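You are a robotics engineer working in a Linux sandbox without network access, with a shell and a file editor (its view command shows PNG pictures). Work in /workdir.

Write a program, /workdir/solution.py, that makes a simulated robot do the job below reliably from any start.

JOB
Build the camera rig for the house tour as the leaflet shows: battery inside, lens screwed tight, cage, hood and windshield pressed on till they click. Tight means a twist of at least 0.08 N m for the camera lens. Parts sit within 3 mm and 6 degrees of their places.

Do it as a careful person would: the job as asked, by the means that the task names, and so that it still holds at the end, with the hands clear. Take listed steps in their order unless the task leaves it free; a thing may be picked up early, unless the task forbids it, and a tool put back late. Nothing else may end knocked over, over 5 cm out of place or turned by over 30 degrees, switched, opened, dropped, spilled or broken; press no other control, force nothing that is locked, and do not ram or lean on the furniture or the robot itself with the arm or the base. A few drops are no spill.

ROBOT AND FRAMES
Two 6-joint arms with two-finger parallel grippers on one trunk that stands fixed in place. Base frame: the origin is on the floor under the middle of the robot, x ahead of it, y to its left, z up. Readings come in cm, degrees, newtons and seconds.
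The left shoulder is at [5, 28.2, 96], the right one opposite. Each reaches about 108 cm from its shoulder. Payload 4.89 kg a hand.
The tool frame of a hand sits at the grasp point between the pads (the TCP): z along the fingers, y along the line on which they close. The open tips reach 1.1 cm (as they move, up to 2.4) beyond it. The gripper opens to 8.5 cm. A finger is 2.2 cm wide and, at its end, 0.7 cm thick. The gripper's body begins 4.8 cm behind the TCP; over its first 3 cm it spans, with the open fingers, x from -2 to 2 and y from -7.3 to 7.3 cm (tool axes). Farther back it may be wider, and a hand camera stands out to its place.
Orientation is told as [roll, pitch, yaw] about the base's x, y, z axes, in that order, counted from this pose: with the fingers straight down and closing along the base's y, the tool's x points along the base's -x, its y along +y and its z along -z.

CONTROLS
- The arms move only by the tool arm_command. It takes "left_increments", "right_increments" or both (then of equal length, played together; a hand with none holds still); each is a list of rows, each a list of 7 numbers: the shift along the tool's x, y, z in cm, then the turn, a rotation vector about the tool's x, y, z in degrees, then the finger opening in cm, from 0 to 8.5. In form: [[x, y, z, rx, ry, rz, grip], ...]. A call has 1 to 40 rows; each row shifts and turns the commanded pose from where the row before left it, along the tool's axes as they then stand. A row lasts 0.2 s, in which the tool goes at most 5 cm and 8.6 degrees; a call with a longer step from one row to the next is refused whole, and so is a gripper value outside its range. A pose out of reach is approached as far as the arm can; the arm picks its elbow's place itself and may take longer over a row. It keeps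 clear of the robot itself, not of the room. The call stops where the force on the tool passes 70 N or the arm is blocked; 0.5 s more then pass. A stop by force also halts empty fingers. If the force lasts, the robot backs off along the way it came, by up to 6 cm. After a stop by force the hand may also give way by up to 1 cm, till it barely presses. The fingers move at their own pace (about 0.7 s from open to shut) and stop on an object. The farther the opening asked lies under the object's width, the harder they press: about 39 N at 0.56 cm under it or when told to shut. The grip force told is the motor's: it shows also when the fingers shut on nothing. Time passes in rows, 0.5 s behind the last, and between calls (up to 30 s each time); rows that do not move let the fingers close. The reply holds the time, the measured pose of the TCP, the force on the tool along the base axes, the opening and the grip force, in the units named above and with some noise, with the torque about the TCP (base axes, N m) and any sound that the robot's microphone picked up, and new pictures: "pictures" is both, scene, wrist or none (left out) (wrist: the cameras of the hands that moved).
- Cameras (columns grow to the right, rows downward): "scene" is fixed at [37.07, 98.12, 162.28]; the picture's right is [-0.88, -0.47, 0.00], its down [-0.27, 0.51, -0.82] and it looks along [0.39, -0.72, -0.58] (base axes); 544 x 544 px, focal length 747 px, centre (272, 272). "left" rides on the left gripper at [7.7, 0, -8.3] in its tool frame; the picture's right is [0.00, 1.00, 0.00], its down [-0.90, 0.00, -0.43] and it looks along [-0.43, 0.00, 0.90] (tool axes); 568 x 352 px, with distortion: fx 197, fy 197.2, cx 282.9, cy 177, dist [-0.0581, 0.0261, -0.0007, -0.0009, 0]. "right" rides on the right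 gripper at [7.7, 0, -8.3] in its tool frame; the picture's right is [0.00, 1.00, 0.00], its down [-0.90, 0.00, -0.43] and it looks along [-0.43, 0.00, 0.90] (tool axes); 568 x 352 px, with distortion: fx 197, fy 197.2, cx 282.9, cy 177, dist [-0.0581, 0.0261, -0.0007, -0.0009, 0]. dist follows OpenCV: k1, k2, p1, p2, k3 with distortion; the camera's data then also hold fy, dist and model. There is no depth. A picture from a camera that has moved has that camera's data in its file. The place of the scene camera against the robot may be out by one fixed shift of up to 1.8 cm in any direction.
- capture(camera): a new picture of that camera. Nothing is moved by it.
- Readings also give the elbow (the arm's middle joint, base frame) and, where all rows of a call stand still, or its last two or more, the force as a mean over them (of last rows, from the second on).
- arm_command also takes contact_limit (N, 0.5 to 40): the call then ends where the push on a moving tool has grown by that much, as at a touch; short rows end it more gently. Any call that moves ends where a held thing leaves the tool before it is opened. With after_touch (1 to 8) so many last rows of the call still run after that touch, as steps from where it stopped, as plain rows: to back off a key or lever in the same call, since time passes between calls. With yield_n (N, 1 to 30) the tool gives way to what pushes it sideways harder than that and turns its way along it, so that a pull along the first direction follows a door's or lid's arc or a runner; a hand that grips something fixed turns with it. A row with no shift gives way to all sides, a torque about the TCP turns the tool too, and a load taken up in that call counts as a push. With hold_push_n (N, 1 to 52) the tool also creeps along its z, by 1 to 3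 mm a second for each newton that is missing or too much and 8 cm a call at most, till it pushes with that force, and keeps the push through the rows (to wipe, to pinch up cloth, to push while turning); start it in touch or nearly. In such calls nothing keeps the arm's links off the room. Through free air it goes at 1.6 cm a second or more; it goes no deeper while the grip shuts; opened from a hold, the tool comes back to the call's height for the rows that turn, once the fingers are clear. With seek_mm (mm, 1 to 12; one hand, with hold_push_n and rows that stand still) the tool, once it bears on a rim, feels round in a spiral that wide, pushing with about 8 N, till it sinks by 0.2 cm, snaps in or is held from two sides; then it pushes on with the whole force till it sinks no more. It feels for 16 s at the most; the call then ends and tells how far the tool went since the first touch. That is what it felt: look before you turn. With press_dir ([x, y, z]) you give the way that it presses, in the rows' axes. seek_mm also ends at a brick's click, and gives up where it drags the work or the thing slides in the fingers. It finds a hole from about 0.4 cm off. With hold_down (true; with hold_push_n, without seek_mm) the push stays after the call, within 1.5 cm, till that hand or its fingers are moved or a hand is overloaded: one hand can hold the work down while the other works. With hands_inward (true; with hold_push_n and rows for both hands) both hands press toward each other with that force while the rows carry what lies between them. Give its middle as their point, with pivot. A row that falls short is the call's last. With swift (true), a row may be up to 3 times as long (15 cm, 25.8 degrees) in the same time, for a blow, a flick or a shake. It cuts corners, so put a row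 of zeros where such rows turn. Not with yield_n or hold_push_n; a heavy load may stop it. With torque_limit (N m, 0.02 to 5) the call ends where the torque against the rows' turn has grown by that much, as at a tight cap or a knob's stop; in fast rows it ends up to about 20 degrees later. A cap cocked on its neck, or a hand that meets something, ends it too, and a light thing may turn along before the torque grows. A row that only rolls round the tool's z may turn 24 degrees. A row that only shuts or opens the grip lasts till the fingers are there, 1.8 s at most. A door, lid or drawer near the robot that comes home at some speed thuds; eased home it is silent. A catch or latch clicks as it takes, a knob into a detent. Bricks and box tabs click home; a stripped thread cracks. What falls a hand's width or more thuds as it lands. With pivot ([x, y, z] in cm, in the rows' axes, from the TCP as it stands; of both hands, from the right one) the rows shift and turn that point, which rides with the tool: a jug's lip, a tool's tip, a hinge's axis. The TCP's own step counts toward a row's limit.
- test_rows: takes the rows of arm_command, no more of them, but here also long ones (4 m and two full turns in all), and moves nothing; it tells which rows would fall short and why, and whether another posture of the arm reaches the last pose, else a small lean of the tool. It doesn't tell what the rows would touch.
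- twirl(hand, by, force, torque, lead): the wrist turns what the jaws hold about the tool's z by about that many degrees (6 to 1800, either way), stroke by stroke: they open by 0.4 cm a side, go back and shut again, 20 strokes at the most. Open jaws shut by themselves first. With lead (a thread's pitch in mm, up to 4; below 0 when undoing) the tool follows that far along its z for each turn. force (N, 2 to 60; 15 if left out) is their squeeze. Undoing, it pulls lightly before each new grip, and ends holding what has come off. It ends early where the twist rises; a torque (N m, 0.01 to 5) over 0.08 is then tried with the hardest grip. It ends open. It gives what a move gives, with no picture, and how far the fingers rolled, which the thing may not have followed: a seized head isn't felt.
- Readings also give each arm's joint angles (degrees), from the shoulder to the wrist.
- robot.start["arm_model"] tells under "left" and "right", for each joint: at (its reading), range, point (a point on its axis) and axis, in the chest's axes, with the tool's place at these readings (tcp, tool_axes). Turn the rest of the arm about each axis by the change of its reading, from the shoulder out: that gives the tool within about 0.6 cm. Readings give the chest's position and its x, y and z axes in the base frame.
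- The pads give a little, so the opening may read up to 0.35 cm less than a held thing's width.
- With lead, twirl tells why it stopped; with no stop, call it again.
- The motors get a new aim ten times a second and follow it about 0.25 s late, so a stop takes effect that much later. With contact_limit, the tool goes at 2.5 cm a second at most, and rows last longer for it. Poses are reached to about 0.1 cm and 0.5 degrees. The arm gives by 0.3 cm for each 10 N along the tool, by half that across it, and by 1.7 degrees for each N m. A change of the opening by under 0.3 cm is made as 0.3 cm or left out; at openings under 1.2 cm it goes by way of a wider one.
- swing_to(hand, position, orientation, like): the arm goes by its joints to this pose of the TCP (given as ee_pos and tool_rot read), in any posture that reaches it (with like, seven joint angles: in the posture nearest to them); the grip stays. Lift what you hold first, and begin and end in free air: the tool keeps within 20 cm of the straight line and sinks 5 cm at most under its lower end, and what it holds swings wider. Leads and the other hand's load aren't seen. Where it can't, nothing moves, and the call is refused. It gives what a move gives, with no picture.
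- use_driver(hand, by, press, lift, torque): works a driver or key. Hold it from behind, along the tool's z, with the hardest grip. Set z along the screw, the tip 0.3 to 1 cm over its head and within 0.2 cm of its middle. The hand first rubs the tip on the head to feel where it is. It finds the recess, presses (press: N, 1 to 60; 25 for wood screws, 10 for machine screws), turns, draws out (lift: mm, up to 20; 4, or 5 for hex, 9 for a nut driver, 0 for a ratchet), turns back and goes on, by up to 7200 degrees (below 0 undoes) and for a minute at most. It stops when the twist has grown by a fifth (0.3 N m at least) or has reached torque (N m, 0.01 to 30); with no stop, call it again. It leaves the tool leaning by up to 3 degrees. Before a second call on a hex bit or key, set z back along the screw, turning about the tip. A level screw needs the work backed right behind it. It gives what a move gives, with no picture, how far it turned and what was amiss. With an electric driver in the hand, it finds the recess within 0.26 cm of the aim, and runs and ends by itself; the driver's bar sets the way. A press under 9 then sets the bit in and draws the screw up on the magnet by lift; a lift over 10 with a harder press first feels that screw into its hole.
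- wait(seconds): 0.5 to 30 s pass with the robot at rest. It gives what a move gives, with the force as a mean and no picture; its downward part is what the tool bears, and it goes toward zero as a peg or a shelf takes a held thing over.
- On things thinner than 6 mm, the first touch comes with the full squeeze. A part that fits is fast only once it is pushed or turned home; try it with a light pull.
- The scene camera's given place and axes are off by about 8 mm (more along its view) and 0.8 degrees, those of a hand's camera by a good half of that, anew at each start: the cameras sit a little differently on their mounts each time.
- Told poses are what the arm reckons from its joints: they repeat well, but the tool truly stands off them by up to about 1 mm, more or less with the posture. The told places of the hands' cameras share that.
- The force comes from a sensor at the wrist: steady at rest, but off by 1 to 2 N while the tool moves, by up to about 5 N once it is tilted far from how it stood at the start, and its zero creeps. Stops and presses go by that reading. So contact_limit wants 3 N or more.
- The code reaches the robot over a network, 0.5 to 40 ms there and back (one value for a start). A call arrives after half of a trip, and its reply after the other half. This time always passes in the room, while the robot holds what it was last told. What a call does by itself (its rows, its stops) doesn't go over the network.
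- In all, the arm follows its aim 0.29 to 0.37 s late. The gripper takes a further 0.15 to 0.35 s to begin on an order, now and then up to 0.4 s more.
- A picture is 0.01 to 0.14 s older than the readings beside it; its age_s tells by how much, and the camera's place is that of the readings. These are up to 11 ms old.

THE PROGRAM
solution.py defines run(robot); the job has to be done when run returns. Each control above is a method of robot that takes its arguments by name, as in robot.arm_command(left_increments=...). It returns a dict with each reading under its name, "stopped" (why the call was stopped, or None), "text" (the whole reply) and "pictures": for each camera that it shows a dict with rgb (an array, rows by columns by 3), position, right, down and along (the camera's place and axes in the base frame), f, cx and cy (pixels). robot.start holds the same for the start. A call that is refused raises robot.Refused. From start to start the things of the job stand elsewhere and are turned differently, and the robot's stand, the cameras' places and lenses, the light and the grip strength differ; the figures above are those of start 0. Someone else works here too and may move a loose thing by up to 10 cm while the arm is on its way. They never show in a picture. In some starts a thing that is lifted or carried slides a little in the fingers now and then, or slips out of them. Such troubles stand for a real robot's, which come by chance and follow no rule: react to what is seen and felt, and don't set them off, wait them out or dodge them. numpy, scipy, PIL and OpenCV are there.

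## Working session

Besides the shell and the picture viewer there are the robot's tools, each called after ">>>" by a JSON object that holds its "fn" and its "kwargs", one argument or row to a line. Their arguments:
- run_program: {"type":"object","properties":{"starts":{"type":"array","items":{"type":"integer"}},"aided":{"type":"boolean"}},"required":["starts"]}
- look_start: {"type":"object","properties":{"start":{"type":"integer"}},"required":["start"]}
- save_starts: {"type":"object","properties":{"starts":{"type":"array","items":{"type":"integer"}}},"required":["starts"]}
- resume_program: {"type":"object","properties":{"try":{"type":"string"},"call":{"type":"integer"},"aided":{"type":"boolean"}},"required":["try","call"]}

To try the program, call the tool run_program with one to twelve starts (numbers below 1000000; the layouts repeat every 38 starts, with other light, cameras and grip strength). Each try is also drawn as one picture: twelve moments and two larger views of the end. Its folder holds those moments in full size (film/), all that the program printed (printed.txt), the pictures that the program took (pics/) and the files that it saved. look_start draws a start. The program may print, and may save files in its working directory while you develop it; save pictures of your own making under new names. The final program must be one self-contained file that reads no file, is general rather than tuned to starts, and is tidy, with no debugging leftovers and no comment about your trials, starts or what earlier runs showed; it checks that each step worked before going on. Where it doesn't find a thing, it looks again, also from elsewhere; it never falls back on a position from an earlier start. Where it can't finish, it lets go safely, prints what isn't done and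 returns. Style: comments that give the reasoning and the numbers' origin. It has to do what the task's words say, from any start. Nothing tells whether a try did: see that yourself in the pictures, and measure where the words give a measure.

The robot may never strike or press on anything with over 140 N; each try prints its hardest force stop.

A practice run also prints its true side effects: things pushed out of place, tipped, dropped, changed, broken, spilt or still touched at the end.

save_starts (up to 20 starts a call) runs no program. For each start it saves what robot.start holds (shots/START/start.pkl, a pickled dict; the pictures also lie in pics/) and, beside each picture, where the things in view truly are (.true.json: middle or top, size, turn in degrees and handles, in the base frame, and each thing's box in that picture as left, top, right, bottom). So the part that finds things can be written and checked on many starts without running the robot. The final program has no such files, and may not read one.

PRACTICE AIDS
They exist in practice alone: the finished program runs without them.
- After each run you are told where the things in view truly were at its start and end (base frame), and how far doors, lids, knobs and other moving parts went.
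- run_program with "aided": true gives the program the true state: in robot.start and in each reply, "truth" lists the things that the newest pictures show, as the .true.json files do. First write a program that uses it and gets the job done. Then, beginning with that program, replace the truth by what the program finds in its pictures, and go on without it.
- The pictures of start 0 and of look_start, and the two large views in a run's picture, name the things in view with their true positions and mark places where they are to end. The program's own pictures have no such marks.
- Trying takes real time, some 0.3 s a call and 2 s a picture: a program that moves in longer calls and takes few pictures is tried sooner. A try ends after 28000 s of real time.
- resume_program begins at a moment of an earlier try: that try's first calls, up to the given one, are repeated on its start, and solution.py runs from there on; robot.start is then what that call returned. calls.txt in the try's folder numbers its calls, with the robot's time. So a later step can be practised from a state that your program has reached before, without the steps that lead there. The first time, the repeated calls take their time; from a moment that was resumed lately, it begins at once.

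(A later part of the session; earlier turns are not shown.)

```bash
cd /workdir; cat src/j_hand.py; cat src/d_robot.py
```

```text
# ----------------------------------------------------------------------------------------------
# One arm with its gripper and camera
# ----------------------------------------------------------------------------------------------

class Trouble(Exception):
    """Something did not go as it should, so the table has to be looked at anew."""


class Hand:
    def __init__(self, robot, side):
        self.robot, self.side = robot, side
        self.kin, self.eye = Kinematics(robot.start, side), Eye(robot.start["pictures"][side])
        self.mirror = np.array([1, 1 if side == "left" else -1, 1])
        # The held part, the TCP's pose in its frame, and the opening that was asked to grip it.
        self.load = self.grasp = self.hold = None
        self.snaps = 0
        self.read(robot.start)
        self.aim, self.opening = self.T, self.width     # what the arm and the jaws were last told

    def read(self, reply):
        """Takes in a reply, and returns why the call was stopped."""
        side = self.side
        axes = Rotation.from_euler("xyz", reply[side + "_tool_rot"], degrees=True).as_matrix()
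        self.T = pose(reply[side + "_ee_pos"], axes @ FINGERS_DOWN)
        self.q = np.array(reply[side + "_joint angles"])[JOINTS]
        self.width = min(reply[side + "_width"], 8.5)
        self.pinch = reply[side + "_gripper_force"]
        self.text = reply["text"]
        self.snaps += any("heard" in line and ("snap" in line or "click" in line)
                          for line in self.text.splitlines())
        if self.load:
            self.load.pose = self.T @ inv(self.grasp)
        return reply["stopped"]

    def take(self, part):
        self.load, self.grasp, self.hold = part, inv(part.pose) @ self.T, self.opening
        part.views, part.on, part.fast = [], False, False

    @property
    def empty(self):
        """Jaws that have met nothing are either shut, or do not press."""
        return self.width < 0.12 or self.pinch < 1.5

    def lose(self):
        """Rises from where the part may now lie, and counts its place as unknown."""
        part, self.load = self.load, None
        part.pose = None
        self.line(shift(z=5) @ self.aim, 1.0, contact_limit=8)
        raise Trouble(f"the {part.name} has slipped out of the {self.side} hand")

    # What the arm can do

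    def bulk(self):
        return arm_bulk(self.kin, self.q).grown(0.7) + hand_bulk(self.width).at(self.T)

    @property
    def laden(self):
        """The bulk of the hand and its load, in the tool's frame."""
        return hand_bulk(self.width) + (self.load.bulk.at(inv(self.grasp)) if self.load else NOTHING)

    def strain(self, q):
        """A cost that grows toward a stretched elbow, a folded wrist or a joint's end."""
        slack = np.min([q[:, 2] - 10, 75 - np.abs(q[:, 4] - 90),
                        np.minimum(q - self.kin.low, self.kin.high - q).min(1) - 4], 0)
        with np.errstate(invalid="ignore"):
            return np.where(slack > 0, np.exp(-slack / 8), np.inf)

    def room(self, poses, hand, obstacles, fold=0.4):
        """For each pose of the TCP, which carries the bulk hand: the gap to the obstacles. Minus
        infinity where it is out of reach, or where the hand is nearer than fold to the forearm."""
        q = self.kin.inverse(poses)
        gaps = np.full(len(q), -np.inf)
        able = np.flatnonzero(np.isfinite(self.strain(q)))
        forearm = bar(self.kin.points[2], self.kin.points[3], 4.5)
        for k in np.array_split(able, len(able) // 500 + 1) if len(able) else ():
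            whole = arm_bulk(self.kin, q[k]).grown(0.7) + hand.at(poses[k])
            folded = hand.at(inv(self.kin.links(q[k])[:, 2]) @ poses[k])
            gaps[k] = np.where(folded.clearance(forearm) > fold, whole.clearance(obstacles), -np.inf)
        return gaps

    def legs(self, stops, cm, degrees):
        """Poses through the stops in steps of at most this size. The TCP goes straight, while the
        hand turns as it would if the joints turned evenly. None if a stop is out of reach."""
        q, poses = self.kin.inverse(stops), []
        if np.isnan(q).any():
            return None
        for A, B, qa, qb in zip(stops, stops[1:], q, q[1:]):
            coarse = self.kin.forward(np.linspace(qa, qb, 21))
            turned = 20 * gap(coarse[:-1], coarse[1:])[1].max()
            count = int(max(gap(A, B)[0] / cm, turned / degrees)) + 1
            leg = self.kin.forward(np.linspace(qa, qb, count + 1))
            leg[:, :3, 3] = np.linspace(A[:3, 3], B[:3, 3], count + 1)
            poses += [*leg[1:-1], B, B]     # a row of rest keeps the corner from being cut
        return np.array(poses)

    def route(self, goals, obstacles):
        """Stops on a way to the first of the goals that has one, or None. It keeps 1.5 cm clear, or
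        as much as its ends allow. Low ways are tried first, so that a load would not fall far."""
        room = functools.partial(self.room, hand=self.laden, obstacles=obstacles, fold=-0.5)
        goals = np.reshape(goals, (-1, 4, 4))
        goals = goals[room(goals) > 0]
        if not len(goals):
            raise Trouble(f"the {self.side} hand has no room where it is to go")
        attempts = [(goal, n) for goal in goals for n in range(20)]
        attempts += zip(itertools.cycle(goals), range(20, 300))
        random = np.random.default_rng(0)
        for goal, attempt in attempts:
            ends = np.array([self.aim, goal])
            vias = pose(np.outer(ends[:, 2, 3].max() + 4 * (attempt - 1) - ends[:, 2, 3], Z)) @ ends
            if attempt > 6:     # backed off along the fingers, rolled and shifted at random
                vias = (pose(random.normal((0, 0, 3), 2 + attempt / 25, (2, 3))) @ ends
                        @ pose(np.outer(random.uniform(-10, 0, 2), Z))
                        @ turn(Z, random.normal(0, attempt / 6, 2)))
            stops = np.array([self.aim, *vias, goal]) if attempt else ends
            poses = self.legs(stops, 1.0, 3.0)
            if poses is not None:
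                spare = np.nan_to_num(room(ends), neginf=0.3) - 0.1
                away = gap(poses[:, None], ends)[0]
                # A start that seems to touch something has to be left quickly.
                need = spare + 0.2 * away + np.minimum(0.5 * away, np.maximum(-spare, 0))
                need = np.minimum(need.min(1), 1.5 if attempt < 150 else 0.8)
                if (room(poses) >= need).all():
                    return stops
        return None

    # Moves

    def rows(self, aims, **options):
        """One call that leads the arm's aim through these poses; returns why it stopped, or None.

        Rows count from the last aim, which the arm misses by up to 0.5 mm and 0.25 degrees about
        each axis. Counting them from the measured pose would add that error a second time."""
        chain = np.concatenate([[self.aim], aims])
        steps = inv(chain[:-1]) @ chain[1:]
        rows = np.c_[steps[:, :3, 3], turn_vector(steps), np.full(len(steps), self.opening)]
        increments = {self.side + "_increments": rows.tolist()}
        stopped = self.read(self.robot.arm_command(**increments, **options))
        touch = re.search(r"row (\d+).*row's line", stopped or "")
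        self.aim = chain[int(touch[1])] if touch else chain[-1]
        if touch or "hold_push_n" in options:
            way = unit((self.aim - chain[int(touch[1]) - 1])[:3, 3]) if touch else self.aim[:3, 2]
            self.aim = pose(way * (way @ (self.T - self.aim)[:3, 3])) @ self.aim
        distance, angle = gap(self.aim, self.T)
        if (stopped and not touch) or distance > 1.5 or angle > 4:
            self.aim = self.T
        if self.load and self.opening == self.hold:
            if self.empty or self.hold == 0 and "left the tool" in (stopped or ""):
                self.lose()
        return stopped

    def follow(self, poses, **options):
        """Moves through the poses, a row for each; returns why it stopped, or None."""
        for first in range(0, len(poses), 40):
            distance, angle = gap(self.aim, poses[first])
            if distance > 4.9 or angle > 8.4:
                return "the arm has fallen behind"
            stopped = self.rows(poses[first:first + 40], **options)
            if stopped:
                return stopped
        return None

    def line(self, goal, step=2.0, **options):
        distance, angle = gap(self.aim, goal)
        count = int(max(distance / step, angle / 6)) + 1
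        return self.follow(blend(self.aim, squared(goal), np.arange(1, count + 1) / count), **options)

    def settle(self, goal):
        """Goes straight to a near goal, and makes up for an aim that is not where it was thought."""
        for _ in range(3):
            if self.line(goal):
                raise Trouble(f"the {self.side} arm was stopped")
            distance, angle = gap(self.T, goal)
            if distance < 0.15 and angle < 0.9:
                break
            self.aim = self.T

    def edge_away(self, obstacles):
        """Feels its way out of a tight spot or a strained posture, to the roomiest pose nearby."""
        steps = np.random.default_rng(1).normal(0, [2, 2, 2, 8, 8, 15], (300, 6))
        path = self.aim @ small_move(np.multiply.outer([0.25, 0.5, 0.75, 1], steps))
        gaps = np.array([self.room(poses, self.laden, obstacles, fold)
                         for poses, fold in zip(path, (-2, -1, 0, 1))])
        merit = np.maximum(gaps[:3], -1).sum(0) + gaps[3] - self.strain(self.kin.inverse(path[3]))
        self.line(path[3, merit.argmax()], 0.5, contact_limit=6)

    def travel(self, goals, obstacles):
        stops = self.route(goals, obstacles)
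        if stops is None:
            self.edge_away(obstacles)
            stops = self.route(goals, obstacles)
        if stops is None:
            raise Trouble(f"the {self.side} arm finds no free way")
        if self.follow(self.legs(stops, 3.5, 7.0)):
            raise Trouble(f"the {self.side} arm was stopped on its way")
        distance, angle = gap(self.T, stops[-1])
        if distance > 0.15 or angle > 0.9:
            self.settle(stops[-1])

    def jaws(self, opening):
        if opening != self.opening:
            self.opening = opening
            self.rows(self.aim[None])

    def twirl(self, **options):
        self.read(self.robot.twirl(hand=self.side, **options))
        self.aim, self.opening = self.T, self.width

    def picture(self):
        return self.robot.capture(camera=self.side)["pictures"][self.side]


# ----------------------------------------------------------------------------------------------
# The robot's build
# ----------------------------------------------------------------------------------------------

JOINTS = [0, 1, 3, 4, 5, 6]     # of the seven readings the third belongs to no joint


def rotated(v, axis, degrees):
    a = np.radians(degrees)[..., None]
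    along = axis * (axis * v).sum(-1, keepdims=True)
    return along + (v - along) * np.cos(a) + np.cross(axis, v) * np.sin(a)


class Kinematics:
    """One arm as robot.start describes it: a vertical axis, three parallel ones and a wrist."""

    def __init__(self, start, side):
        model, chest = start["arm_model"][side], np.array(start["chest position"])
        self.at = np.array(model["at"])[JOINTS]
        self.low, self.high = np.array(model["range"])[JOINTS].T
        self.axes = unit(np.array(model["axis"])[JOINTS])
        self.points = np.array(model["point"])[JOINTS] + chest
        x, _, z = np.array(model["tool_axes"])
        self.tool = frame(np.array(model["tcp"]) + chest, z, x)
        self.hand_length = (self.tool[:3, 3] - self.points[4]) @ z
        self.wrist = self.tool[:3, 3] - self.hand_length * z

    def links(self, q):
        """How each of the six links has moved from its described place: (n, 6, 4, 4)."""
        q = np.atleast_2d(q)
        T, moved = np.eye(4), []
        for i in range(6):
            step = np.tile(np.eye(4), (len(q), 1, 1))
            step[:, :3, :3] = Rotation.from_rotvec(
                (q[:, i:i + 1] - self.at[i]) * self.axes[i], degrees=True).as_matrix()
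            step[:, :3, 3] = self.points[i] - step[:, :3, :3] @ self.points[i]
            T = T @ step
            moved.append(T)
        return np.stack(moved, 1)

    def forward(self, q):
        return self.links(q)[:, 5] @ self.tool

    def inverse(self, T):
        """Joint angles (n, 6) for a stack of poses, NaN where out of reach.

        Elbow and wrist stay bent the way they are at the start, so that any two solutions
        are joined by a path that meets no singular posture."""
        T = np.reshape(T, (-1, 4, 4))
        (up, n0, _, _, a5, _), (base, shoulder, elbow, pitch, _, _) = self.axes, self.points
        x, z = T[:, :3, 0], T[:, :3, 2]
        wrist = T[:, :3, 3] - self.hand_length * z
        ahead = unit(np.cross(n0, up)) * np.sign(np.cross(n0, up) @ (self.wrist - base))
        aside = (self.wrist - base) @ n0
        with np.errstate(invalid="ignore"):
            out = np.sqrt((np.cross(wrist - base, up) ** 2).sum(1) - aside ** 2)
            q1 = angle_about(up, out[:, None] * ahead + aside * n0, wrist - base)
            # With the first joint turned back, the next three make a chain in one plane.
            x, z, wrist = (rotated(v, up, -q1) for v in (x, z, wrist - base))
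            axis5 = unit(np.cross(n0, z)) * np.sign(np.cross(n0, self.tool[:3, 2]) @ a5)
            target = base + wrist - axis5 * ((self.wrist - pitch) @ a5) - shoulder
            upper, fore, target = (v - n0 * (v @ n0)[..., None]
                                   for v in (elbow - shoulder, pitch - elbow, target))
            bent = angle_about(n0, upper, fore)
            cosine = ((target ** 2).sum(1) - upper @ upper - fore @ fore) / (
                2 * np.linalg.norm(upper) * np.linalg.norm(fore))
            q3 = np.sign(bent) * np.degrees(np.arccos(cosine)) - bent
        q2 = angle_about(n0, upper + rotated(fore, n0, q3), target)
        total = angle_about(n0, a5, axis5)
        x, z = (rotated(v, n0, -total) for v in (x, z))
        q5 = angle_about(a5, self.tool[:3, 2], z)
        q6 = angle_about(self.axes[5], self.tool[:3, 0], rotated(x, a5, -q5))
        signs = [1, 1, np.sign(self.axes[2] @ n0), np.sign(self.axes[3] @ n0), 1, 1]
        q = self.at + np.stack([q1, q2, q3, total - q2 - q3, q5, q6], 1) * signs
        middle = (self.low + self.high) / 2
        q = middle + wrap(q - middle)
        q[~((q >= self.low) & (q <= self.high)).all(1)] = np.nan
        return q


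def fingertip(width):
    """How far the fingers reach past the TCP: each swings on a link of 5.7 cm."""
    return -3.285 + np.sqrt(32.66 - (width / 2 - 0.58) ** 2)


def finger_links(width):
    """The pivots (0, y, z) of one finger's linkage: inner root, inner end, outer end, knuckle."""
    tip, swing = fingertip(width), np.radians(46) * (1 - width / 8.5) - 0.12
    return np.array([(0, 1.32, -7.75), (0, width / 2 + 0.75, tip - 4.45),
                     (0, width / 2 + 2.55, tip - 5.1),
                     (0, 3.06 + 3.17 * np.cos(swing), -8.35 + 3.17 * np.sin(swing))])


def finger_bulk(width):
    face, tip = width / 2, fingertip(width)
    one = (crate(2.2, (face, face + 0.7), (tip - 3.8, tip - 0.25))
           + crate(1.7, (face, face + 0.7), (tip - 0.3, tip))
           + crate(1.5, (face + 0.7, face + 1.35), (tip - 3.8, tip - 0.6)))
    return one + one.at(turn(Z, 180))


def palm_bulk(width):
    """The hand but for its two finger ends: linkage, body, camera and plug."""
    root, inner, outer, knuckle = finger_links(width)
    one = bar(root, inner, 0.7, 2.6) + bar(inner, outer, 0.7, 1.4) + bar(outer, knuckle, 0.8, 1.2)
    return (one + one.at(turn(Z, 180)) + crate(4.0, 7.6, (-9.0, -5.3))
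            + crate(2.0, 3.0, (-13.0, -11.0), 2.8) + crate((6.5, 10.3), 4.0, (-12.4, -8.5))
            + crate((3.0, 8.0), 3.0, (-14.5, -11.0)) + crate((-5.7, -3.0), 3.4, (-13.0, -8.9)))


def hand_bulk(width):
    """Only the fingers' shape is known closely enough to do without a margin."""
    return finger_bulk(width) + palm_bulk(width).grown(0.3)


def arm_bulk(kin, q):
    """The arm from the shoulder to the flange, at each of the joint angles q."""
    _, shoulder, elbow, pitch, roll, _ = kin.points
    tool, out = kin.tool[:3, 2], unit(kin.wrist - roll)
    upper_end = elbow + kin.axes[1] * (kin.axes[1] @ (shoulder - elbow))
    # The forearm's housing at the wrist reaches 6.8 cm from the joint.
    rods = [(1, shoulder, upper_end, 6.0), (2, elbow, upper_end, 6.5), (2, elbow, pitch, 6.8),
            (3, pitch + 2 * unit(pitch - roll), roll, 4.2), (4, roll - 2 * out, kin.wrist, 4.2),
            (4, kin.wrist - 2 * tool, kin.wrist + 8 * tool, 4.2)]
    links = kin.links(q)
    return sum((bar(a, b, radius).at(links[:, i]) for i, a, b, radius in rods), NOTHING)


# One finger's end, seen from its tip's middle on the gripping face: rubber, plate and backing.
PAD = [Block([(side * x, y, z) for side in (1, -1) for y in layer
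              for x, z in ((1.095, -3.76), (1.095, -0.48), (0.95, -0.14), (0.61, 0))], paint)
       for layer, paint in (((0, 0.15), BLACK), ((0.15, 0.67), GREY))]
PAD += [Block([(x, y, z) for x in span(1.38) for y, z in (
    (0.67, -3.76), (1.35, -3.76), (1.35, -1.16), (1.15, -0.66), (0.67, -0.66))], BLACK)]
PAD_SHAPE, PAD_ROOT = Shape(PAD), crate(2.8, (-0.1, 1.8), (-6, -3.6))
```

```bash
cd /workdir; cat src/k_bench.py
```

```text
# ----------------------------------------------------------------------------------------------
# The bench: what is known about the table, and how it is kept up to date by looking
# ----------------------------------------------------------------------------------------------

# The left hand's survey (the right one's is mirrored): the camera's place, the spot that it
# looks at, and the way of the picture's long side. Every spot in reach is seen from three sides.
SURVEY = [((58, 44, 102), (80, 38, 75), Y), ((58, 12, 102), (80, 20, 75), Y),
          ((70, 20, 104), (79, 0, 75), X), ((80, 6, 102), (83, 24, 75), X),
          ((76, 28, 102), (92, 28, 75), Y), ((88, 32, 104), (83, 30, 75), X),
          ((80, 58, 102), (82, 38, 75), X)]
PARKED = (52, 52, 104)
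BACK = 7.0          # how far the open hand comes in and leaves straight along its fingers
HOVER = 3.0         # how far over the table, or short of a rim, a carried part stops for a look
# Before anything is seen: the table with parts of up to 11 cm, and where the leaflet may stand.
UNSEEN = crate((58, 150), 200, (0, 85)) + crate((96, 150), 200, (0, 33)).at(
    shift(96, 0, TABLE_TOP) @ turn(Y, 29) @ shift(-96, 0, 0))
# The ways in which a part may slide between the pads: along the tool's x and z, and about its y.
SLIDES = np.array([(x, 0, z, 0, a, 0) for x in np.linspace(-2, 2, 33)
                   for z in np.linspace(-2, 2, 33) for a in range(-27, 28, 3)])
# The ways in which the rig may skid on the table.
SKIDS = np.array([(x, y, 0, 0, 0, a) for x in np.linspace(-2.4, 2.4, 33)
                  for y in np.linspace(-2.4, 2.4, 33) for a in range(-9, 10, 3)])


def aims(place, target, rolls=np.arange(0, 360, 15)):
    """Poses of the TCP that put the camera at a place, with the target clear above the fingers."""
    facing = frame(place, np.subtract(target, place), Y)[..., None, :, :]
    return facing @ turn(Z, rolls) @ turn(X, -12) @ inv(CAMERA_MOUNT)


def label_vote(battery, views):
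    """Above 0 if the battery's pale print lies 3.4 to 4.8 cm up its broad faces, as it does when
    the battery is the right way round."""
    x, z = np.meshgrid(np.linspace(-0.7, 0.7, 8), np.linspace(0.8, 5.4, 24))
    printed = np.where((z > 3.3) & (z < 4.9), 1.0, 0) - ((z > 2.5) & (z < 3.3) | (z > 4.9))
    pattern = (printed - printed[::-1])[:, 0]
    pattern -= np.polyval(np.polyfit(z[:, 0], pattern, 1), z[:, 0])     # blind to shading
    vote = 0
    for view, side in itertools.product(views, (1, -1)):
        points = apply(battery.pose, np.dstack([x, 0 * x + side * 0.9, z]))
        eye, pixels = view.pose[:3, 3], view.project(points).astype(np.float32)
        facing = side * unit(eye - battery.middle) @ battery.pose[:3, 1]
        hidden = np.isfinite(view.robot_bulk.cast(eye, unit(points - eye).reshape(-1, 3)))
        if facing > 0.3 and view.eye.inside(pixels).all() and not hidden.any():
            red = cv2.remap(view.image, pixels, None, cv2.INTER_LINEAR)[..., 0]
            vote += facing * np.log(red + 0.05).mean(1) @ pattern
    return vote


class Bench:
    def __init__(self, robot):
        self.hands = [Hand(robot, "left"), Hand(robot, "right")]
        squarely = range(-45, 46, 15)
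        self.table, self.leaflet = Thing("table", yaws=[0]), Thing("leaflet", yaws=squarely)
        self.boards = [Thing("left board", yaws=squarely), Thing("right board", yaws=squarely)]
        self.parts = make_parts()
        self.tripod, self.battery, self.cage, self.camera, self.lens, self.hood = self.parts[:6]
        self.surveys = 0

    @property
    def scene(self):
        things = [self.table, self.leaflet, *self.boards, *self.parts]
        return [thing for thing in things if thing.pose is not None]

    @property
    def edge(self):
        """The x of the table's front edge."""
        return self.table.middle[0] + self.table.shape.low[0]

    @property
    def rig(self):
        return [self.tripod] + [part for part in self.parts[1:] if part.on]

    @property
    def loads(self):
        return [hand.load for hand in self.hands]

    def other(self, hand):
        return self.hands[hand is self.hands[0]]

    def clutter(self, *without):
        """The bulk of all but the arms. Loose parts are the least certain, and the easiest upset."""
        total = UNSEEN if self.table.pose is None else NOTHING
        for thing in self.scene:
            if thing not in without:
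                known = thing in (self.table, *self.boards, *self.rig)
                total += thing.bulk.grown(0 if known else 0.3).at(thing.pose)
        return total

    def travel(self, hand, goals):
        hand.travel(goals, self.clutter(hand.load) + self.other(hand).bulk())

    def park(self, hand):
        """Out of the other arm's way. A load is kept low and over the table."""
        goal = pose(PARKED * hand.mirror, FINGERS_DOWN)
        if hand.load:
            places = np.array([(x, y, z) for z in (88, 94, 100) for y in (50, 40) for x in (72, 64)])
            goals = pose(places * hand.mirror, np.array([hand.T[:3, :3], FINGERS_DOWN])[:, None])
            goals = goals.reshape(-1, 4, 4)
            goal = goals[hand.room(goals, hand.laden, self.clutter(hand.load)).argmax()]
        if gap(hand.T, goal)[0] > 1:
            self.travel(hand, goal)

    # Looking

    def look(self, hand):
        pads = hand.T @ turn(Z, [0, 180]) @ shift(0, hand.width / 2, fingertip(hand.width))
        bulk = sum(((finger_bulk(h.width) + palm_bulk(h.width)).at(h.T) for h in self.hands), NOTHING)
        other = self.other(hand)
        return View(hand.picture(), hand.eye, bulk + arm_bulk(other.kin, other.q), pads)

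    def look_round(self, hand, stations):
        """A view from each station, or from higher up where there is no room for the hand."""
        views = []
        self.park(self.other(hand))
        hand.jaws(8.5)
        for place, target, wide in stations:
            poses = aims(place + np.outer([0, 4, 8, 12], Z), target).reshape(-1, 4, 4)
            obstacles = self.clutter() + self.other(hand).bulk()
            cost = (np.abs(hand.kin.inverse(poses) - hand.q).max(1) / 300
                    - np.abs(poses[:, :3, 1] @ wide) + np.repeat([0, 0.4, 0.8, 1.2], 24))
            free = np.flatnonzero(hand.room(poses, hand_bulk(8.5), obstacles) > 1)
            if len(free):
                self.travel(hand, poses[free[cost[free].argsort()[:10]]])
                views.append(self.look(hand))
        return views

    def survey(self):
        """Views of the whole table from the empty hands, from other places each time."""
        offset = np.random.default_rng(self.surveys).normal(0, 3 * (self.surveys > 0), (7, 3))
        self.surveys += 1
        views = []
        for hand in self.hands:
            if not hand.load:
                views += self.look_round(hand, [
                    (place * hand.mirror + aside * [1, 1, 0], target * hand.mirror, wide)
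                    for (place, target, wide), aside in zip(SURVEY, offset)])
        return views

    def ground(self, thing):
        """The cells of the FIELD on which the thing may be found."""
        points = np.dstack([FIELD, np.full(FIELD.shape[:2], TABLE_TOP)])
        where = (np.abs(FIELD - self.table.middle[:2]) < self.table.shape.high[:2] - 1).all(-1)
        if thing in self.boards:
            where &= (FIELD[..., 1] > self.table.middle[1]) == (thing is self.boards[0])
        if thing is not self.leaflet:       # neither under the leaflet nor behind it
            x, y, _ = np.moveaxis(apply(inv(self.leaflet.pose), points), -1, 0)
            where &= (x < 0) | (np.abs(y) > 22)
        return where

    def find(self, thing, views):
        """Searches the views. A find has edges where the model has them: a share of 0.7 or more
        is usual, while shadows and print that are taken for a part stay under 0.5."""
        where, finds = self.ground(thing), []
        for _ in range(3):
            gain, support = search(thing, views, self.scene, where)
            finds.append((support * (gain > 0.5), thing.pose))
            if finds[-1][0] > 0.6:
                break
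            where = where & (np.linalg.norm(FIELD - thing.middle[:2], axis=-1) > 7)
        support, thing.pose = max(finds, key=lambda find: find[0])
        thing.views = [view for view in views if view.eye.inside(view.project(thing.middle))]
        if thing is self.battery and label_vote(thing, thing.views) < 0:
            thing.pose = thing.pose @ shift(z=6.2) @ turn(Y, 180)
        return support

    def first_survey(self):
        """Finds the large things, fits the cameras' true seats to them, then finds the parts."""
        views = self.survey()
        for hand in self.hands:
            get_used_to(hand.eye, [view for view in views if view.eye is hand.eye])
        find_table(self.table, views)
        for thing in (self.leaflet, *self.boards, self.tripod):
            self.find(thing, views)
        support = fit(views, [standing([thing]) for thing in self.scene], self.scene,
                      (5, 4, 3, 2, 1.5, 1, 1, 0.8, 0.8), calibrate=True)
        if min(support.values()) < 0.5:
            for thing in self.scene:
                thing.pose = None
            raise Trouble("the table, its boards and the tripod are not seen clearly")
        self.find_parts(self.parts[1:], views)

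    def find_parts(self, parts, views):
        """Large ones first, since each find helps to explain the pictures for the next."""
        for part in parts:
            part.pose = None
        for part in sorted(parts, key=lambda part: -part.shape.faces[2].mean()):
            if self.find(part, views) < 0.5:
                part.pose = None

    def evidence(self, thing, views):
        """The mean gain of the thing's colours in the views, and how many views' worth is seen."""
        backdrops = [Backdrop(view, [t for t in self.scene if t is not thing]) for view in views]
        _, gain, seen = weigh(thing.shape, thing.pose[None], backdrops, 200)
        return gain[0], seen[0]

    def check_for_moves(self, view):
        """A loose part in plain view must be where it was."""
        for part in self.parts:
            if part.pose is not None and not part.on and part not in self.loads:
                if np.linalg.norm(part.middle - view.pose[:3, 3]) < 35:
                    gain, seen = self.evidence(part, [view])
                    if gain < 0 and seen > 0.7:
                        raise Trouble(f"the {part.name} is no longer where it was")

    def confirm(self, part, view):
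        """Refines a lying part's pose with a close view, which has the last word on its place."""
        self.check_for_moves(view)
        part.views.append(view)
        if len(part.views) > 1:
            fit(part.views, [loose(part) if part.ups else standing([part])], self.scene)
        sliding = Freedom([part], pose(part.middle), [1, 1, 0.002, 0.02, 0.02, 5])
        if fit([view], [sliding], self.scene, (5, 4, 3, 2, 1.5, 1, 0.8), 0.001)[part] < 0.4:
            raise Trouble(f"the {part.name} is not as it was")

    def take_stock(self):
        """A new survey, after which every thing is either seen where it is or counted as lost."""
        if self.table.pose is None:
            return self.first_survey()
        views = self.survey()

        def stays(thing, freedom):
            return (fit(views, [freedom], self.scene)[thing] > 0.5
                    and self.evidence(thing, views)[0] > 0.3)

        for thing in (self.leaflet, *self.boards):
            if not stays(thing, standing([thing])):
                self.find(thing, views)
        moved = self.tripod not in self.loads and not stays(self.tripod, standing(self.rig))
        if moved:
            self.find_rig(views)
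        if self.tripod.on:
            views += self.inspect()
        if moved and len(self.rig) == 1:        # its place has to be judged anew
            self.tripod.on = False
        lying = [part for part in self.parts[1:] if not part.on and part not in self.loads]
        for part in lying:
            part.views = [view for view in views + part.views[-1:] * part.lodged
                          if part.pose is not None and view.eye.inside(view.project(part.middle))]
        self.find_parts([part for part in lying if part.pose is None
                         or not (part.lodged or stays(part, loose(part)))], views)

    def inspect(self):
        """Looks at the rig from four sides and checks each seat, that of a missing part too."""
        centre = apply(self.tripod.pose, 14 * Z)
        views = [view for hand in self.hands if not hand.load for view in self.look_round(hand, [
            (centre + offset * hand.mirror, centre, Y) for offset in ((-15, 13, 11), (3, 19, 13))])]
        self.follow_rig(views)
        for part in self.parts[1:]:
            if part not in self.loads and (part.on or part.pose is None or part.lodged):
                self.check_seat(part, views)
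        return views

    def find_rig(self, views):
        """The tripod's legs look alike, so what it carries helps to tell how it is turned."""
        carried = {part: inv(self.tripod.pose) @ part.pose for part in self.rig}
        for part in carried:
            part.pose = None
        self.find(self.tripod, views)
        finds = []
        for T in self.tripod.pose @ turn(Z, [0, 120, 240]):
            for part, offset in carried.items():
                part.pose = T @ offset
            support = fit(views, [standing(self.rig)], self.scene)
            finds.append((np.mean(list(support.values())), support[self.tripod], self.tripod.pose))
        _, support, T = max(finds, key=lambda find: find[0])
        for part, offset in carried.items():
            part.pose = T @ offset
        self.tripod.views = views
        if support < 0.5:
            raise Trouble("the tripod is not seen standing")

    def follow_rig(self, views):
        """The light rig skids at a touch. Fits it as a whole, with each finished part on its seat;
        if its edges are not found nearby, it is searched for."""
        for part in self.rig[1:]:
            if part.fast:
                part.pose = part.home
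        before = {part: part.pose for part in self.rig}

        def fitted(move, sigmas):
            for part, T in before.items():
                part.pose = move @ T
            shares = np.array(list(fit(views, [standing(self.rig)], self.scene, sigmas).values()))
            return (shares.sum() / max((shares > 0).sum(), 1),      # a hidden part has no say
                    self.tripod.pose @ inv(before[self.tripod]))

        support, move = fitted(np.eye(4), (6, 5, 4, 3, 2, 1.5))
        if support < 0.6:
            moves = before[self.tripod] @ small_move(SKIDS) @ inv(before[self.tripod])
            for part, T in before.items():
                part.pose = T
            scores = sum(weigh_edges(part, moves @ T, views, self.scene) for part, T in before.items())
            if fitted(moves[scores.argmax()], (3, 2.5, 2, 1.5))[0] < support:
                fitted(move, (1.5,))

    def check_seat(self, part, views):
        """Looks for the part on its seat and along its way there. It is on if it sits within the
        job's 3 mm and 6 degrees, or is yet to be pressed home. A hidden part stays as it was,
        and so does one that has clicked or is screwed on."""
        if part.host.pose is None or not part.host.on:
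            part.on = False
            return
        if part.fast and part.fastens:
            part.on, part.pose = True, part.home
            return
        before, part.pose = part.pose, part.host.pose @ part.seat
        part.pose = part.pose if before is None else part.like(part.pose, before)
        if self.evidence(part, views)[1] < 0.15:
            part.pose = before
            return
        tried = part.pose @ pose(np.outer(np.arange(0, part.rim + 0.5, 0.1), part.way))
        clearest = tried[weigh_edges(part, tried, views, self.scene).argmax()]
        rest, results = [other for other in self.rig if other is not part], []
        # A looser fit always finds a few more edges, which the seated one is given credit for.
        for part.pose, play, credit in ((tried[0], 0.02, 0.08), (clearest, 0.3, 0)):
            support = fit(views, [standing(rest), loose(part, play, 10 * play)], self.scene)[part]
            gain = self.evidence(part, views)[0]
            results.append((support + credit + 0.2 * min(gain, 0.5), support > 0.4 and gain > -0.2,
                            part.pose))
        _, seen, part.pose = max(results, key=lambda result: result[0])
        allowed = part.rim if part.fastens else 0
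        nearest = part.home @ pose(np.clip(part.height, 0, allowed) * part.way)
        distance, angle = gap(*np.array([part.pose, nearest]) @ pose(part.shape.middle))
        part.on = seen and distance < 0.3 and angle < 6 and part is not self.hood
        part.fast = part.on and not part.fastens
        part.pose, part.views = nearest if part.on else part.pose if seen else None, views

    def measure_load(self, hand, views, freedoms=()):
        """Fits the held part together with the other freedoms. The pads keep it in their plane,
        but within that it may have slid by more than a fit from its old pose would find."""
        part, before, shape = hand.load, hand.load.pose, hand.load.shape
        if part.squeeze:
            part.shape = Squashed(shape, hand.grasp[:3, 1], min(hand.width / 3.32, 1))
        play = 0.1 if len(views) > 1 else 0.002     # one view cannot tell depth
        pivot = pose(part.middle, hand.T[:3, :3])

        def fitted(start, others=(), sigmas=(2, 1.7, 1.4, 1.2, 1, 0.8)):
            part.pose = start
            between = Freedom([part], pivot, [0.5, play, 0.5, 10 * play, 10, 10 * play])
            return fit(views, [between, *others], self.scene, sigmas)

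        support = fitted(before, freedoms, (3, 2.5, 2, 1.7, 1.4, 1.2, 1, 0.8, 0.8))
        results, part.pose = [(support[part] + 0.04, support[part], part.pose)], before
        tried = pivot @ small_move(SLIDES) @ inv(pivot) @ before
        scores = weigh_edges(part, tried, views, self.scene)
        scores[scores < 0.8 * scores.max()] = -np.inf
        corners = apply(tried, part.shape.hull[::len(part.shape.hull) // 8])
        for _ in range(4):      # the best guesses that are 2.5 mm or more from all that are done
            done = apply(results[-1][2], part.shape.hull[::len(part.shape.hull) // 8])
            scores[np.abs(corners - done).max((1, 2)) < 0.25] = -np.inf
            if scores.max() > -np.inf:
                k = scores.argmax()
                scores[np.abs(corners - corners[k]).max((1, 2)) < 0.25] = -np.inf
                again = fitted(tried[k])[part]
                results.append((again, again, part.pose))
        _, support[part], part.pose = max(results, key=lambda result: result[0])
        hand.grasp, part.shape = inv(part.pose) @ hand.T, shape
        return support

    def rig_freedoms(self, host):
        """The rig slides easily, and the host may sit a little loosely on it."""
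        play = Freedom([host], pose(host.middle), [0.1, 0.1, 0.1, 0.1, 0.1, 2])
        return [standing(self.rig), play]

    def viewpoints(self, hand, part, target):
        """Poses from which the free hand sees the held part meet its seat, the best first: near,
        unhidden, from a little above, and across the line of sight of the hand that holds it."""
        worker = self.other(hand)
        at_rim = target @ pose(part.rim * part.way)
        spot = apply(at_rim, part.shape.middle - part.way * np.ptp(part.shape.hull @ part.way) / 2)
        path = target @ pose(np.outer([0, part.rim + HOVER], part.way)) @ worker.grasp
        path = np.concatenate([path, path[:1] @ shift(z=-BACK)])
        sweep = hand_bulk(worker.width + 1.4).at(path) + arm_bulk(worker.kin, worker.kin.inverse(path))
        sweep = sum((Bulk(poses, sweep.halves, sweep.radii) for poses in sweep.poses), NOTHING)
        ways = DIRECTIONS[(DIRECTIONS[:, 2] > 0.15) & (DIRECTIONS[:, 2] < 0.8)]
        places = np.vstack([spot + distance * ways for distance in (14, 19)])
        points = apply(at_rim, part.shape.points[::len(part.shape.points) // 40])
        hiders = [thing for thing in self.rig if thing is not part.host]
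        own_line = unit(spot - (at_rim @ worker.grasp @ CAMERA_MOUNT)[:3, 3])
        merit = []
        for place in places:
            depth, _ = first_hit(place, unit(points - place),
                                 hand_bulk(worker.width).at(at_rim @ worker.grasp), hiders)
            shown = np.mean(depth > np.linalg.norm(points - place, axis=1))
            across = np.linalg.norm(np.cross(unit(spot - place), own_line))
            backed = min(0.5 - unit(spot - place)[2], 1)        # by the table rather than the wall
            merit.append(shown * across * backed * np.linalg.norm(spot - place) ** -0.5)
        poses = aims(places, spot, np.arange(0, 360, 30))
        merit = np.array(merit)[:, None] * (1 - 0.15 * np.abs(poses[..., 2, 1]))
        poses, merit = poses.reshape(-1, 4, 4), merit.ravel()
        merit /= 1 + hand.strain(hand.kin.inverse(poses))
        merit[hand.room(poses, hand_bulk(hand.width), self.clutter() + sweep) < 1.9] = 0
        if merit.max() == 0:
            raise Trouble(f"there is no place from which to watch the {part.name}")
        best = merit.reshape(len(places), -1).argmax(1) + np.arange(len(places)) * 12
        best = best[np.argsort(-merit[best])[:15]]
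        return poses[best[merit[best] > 0]]
```

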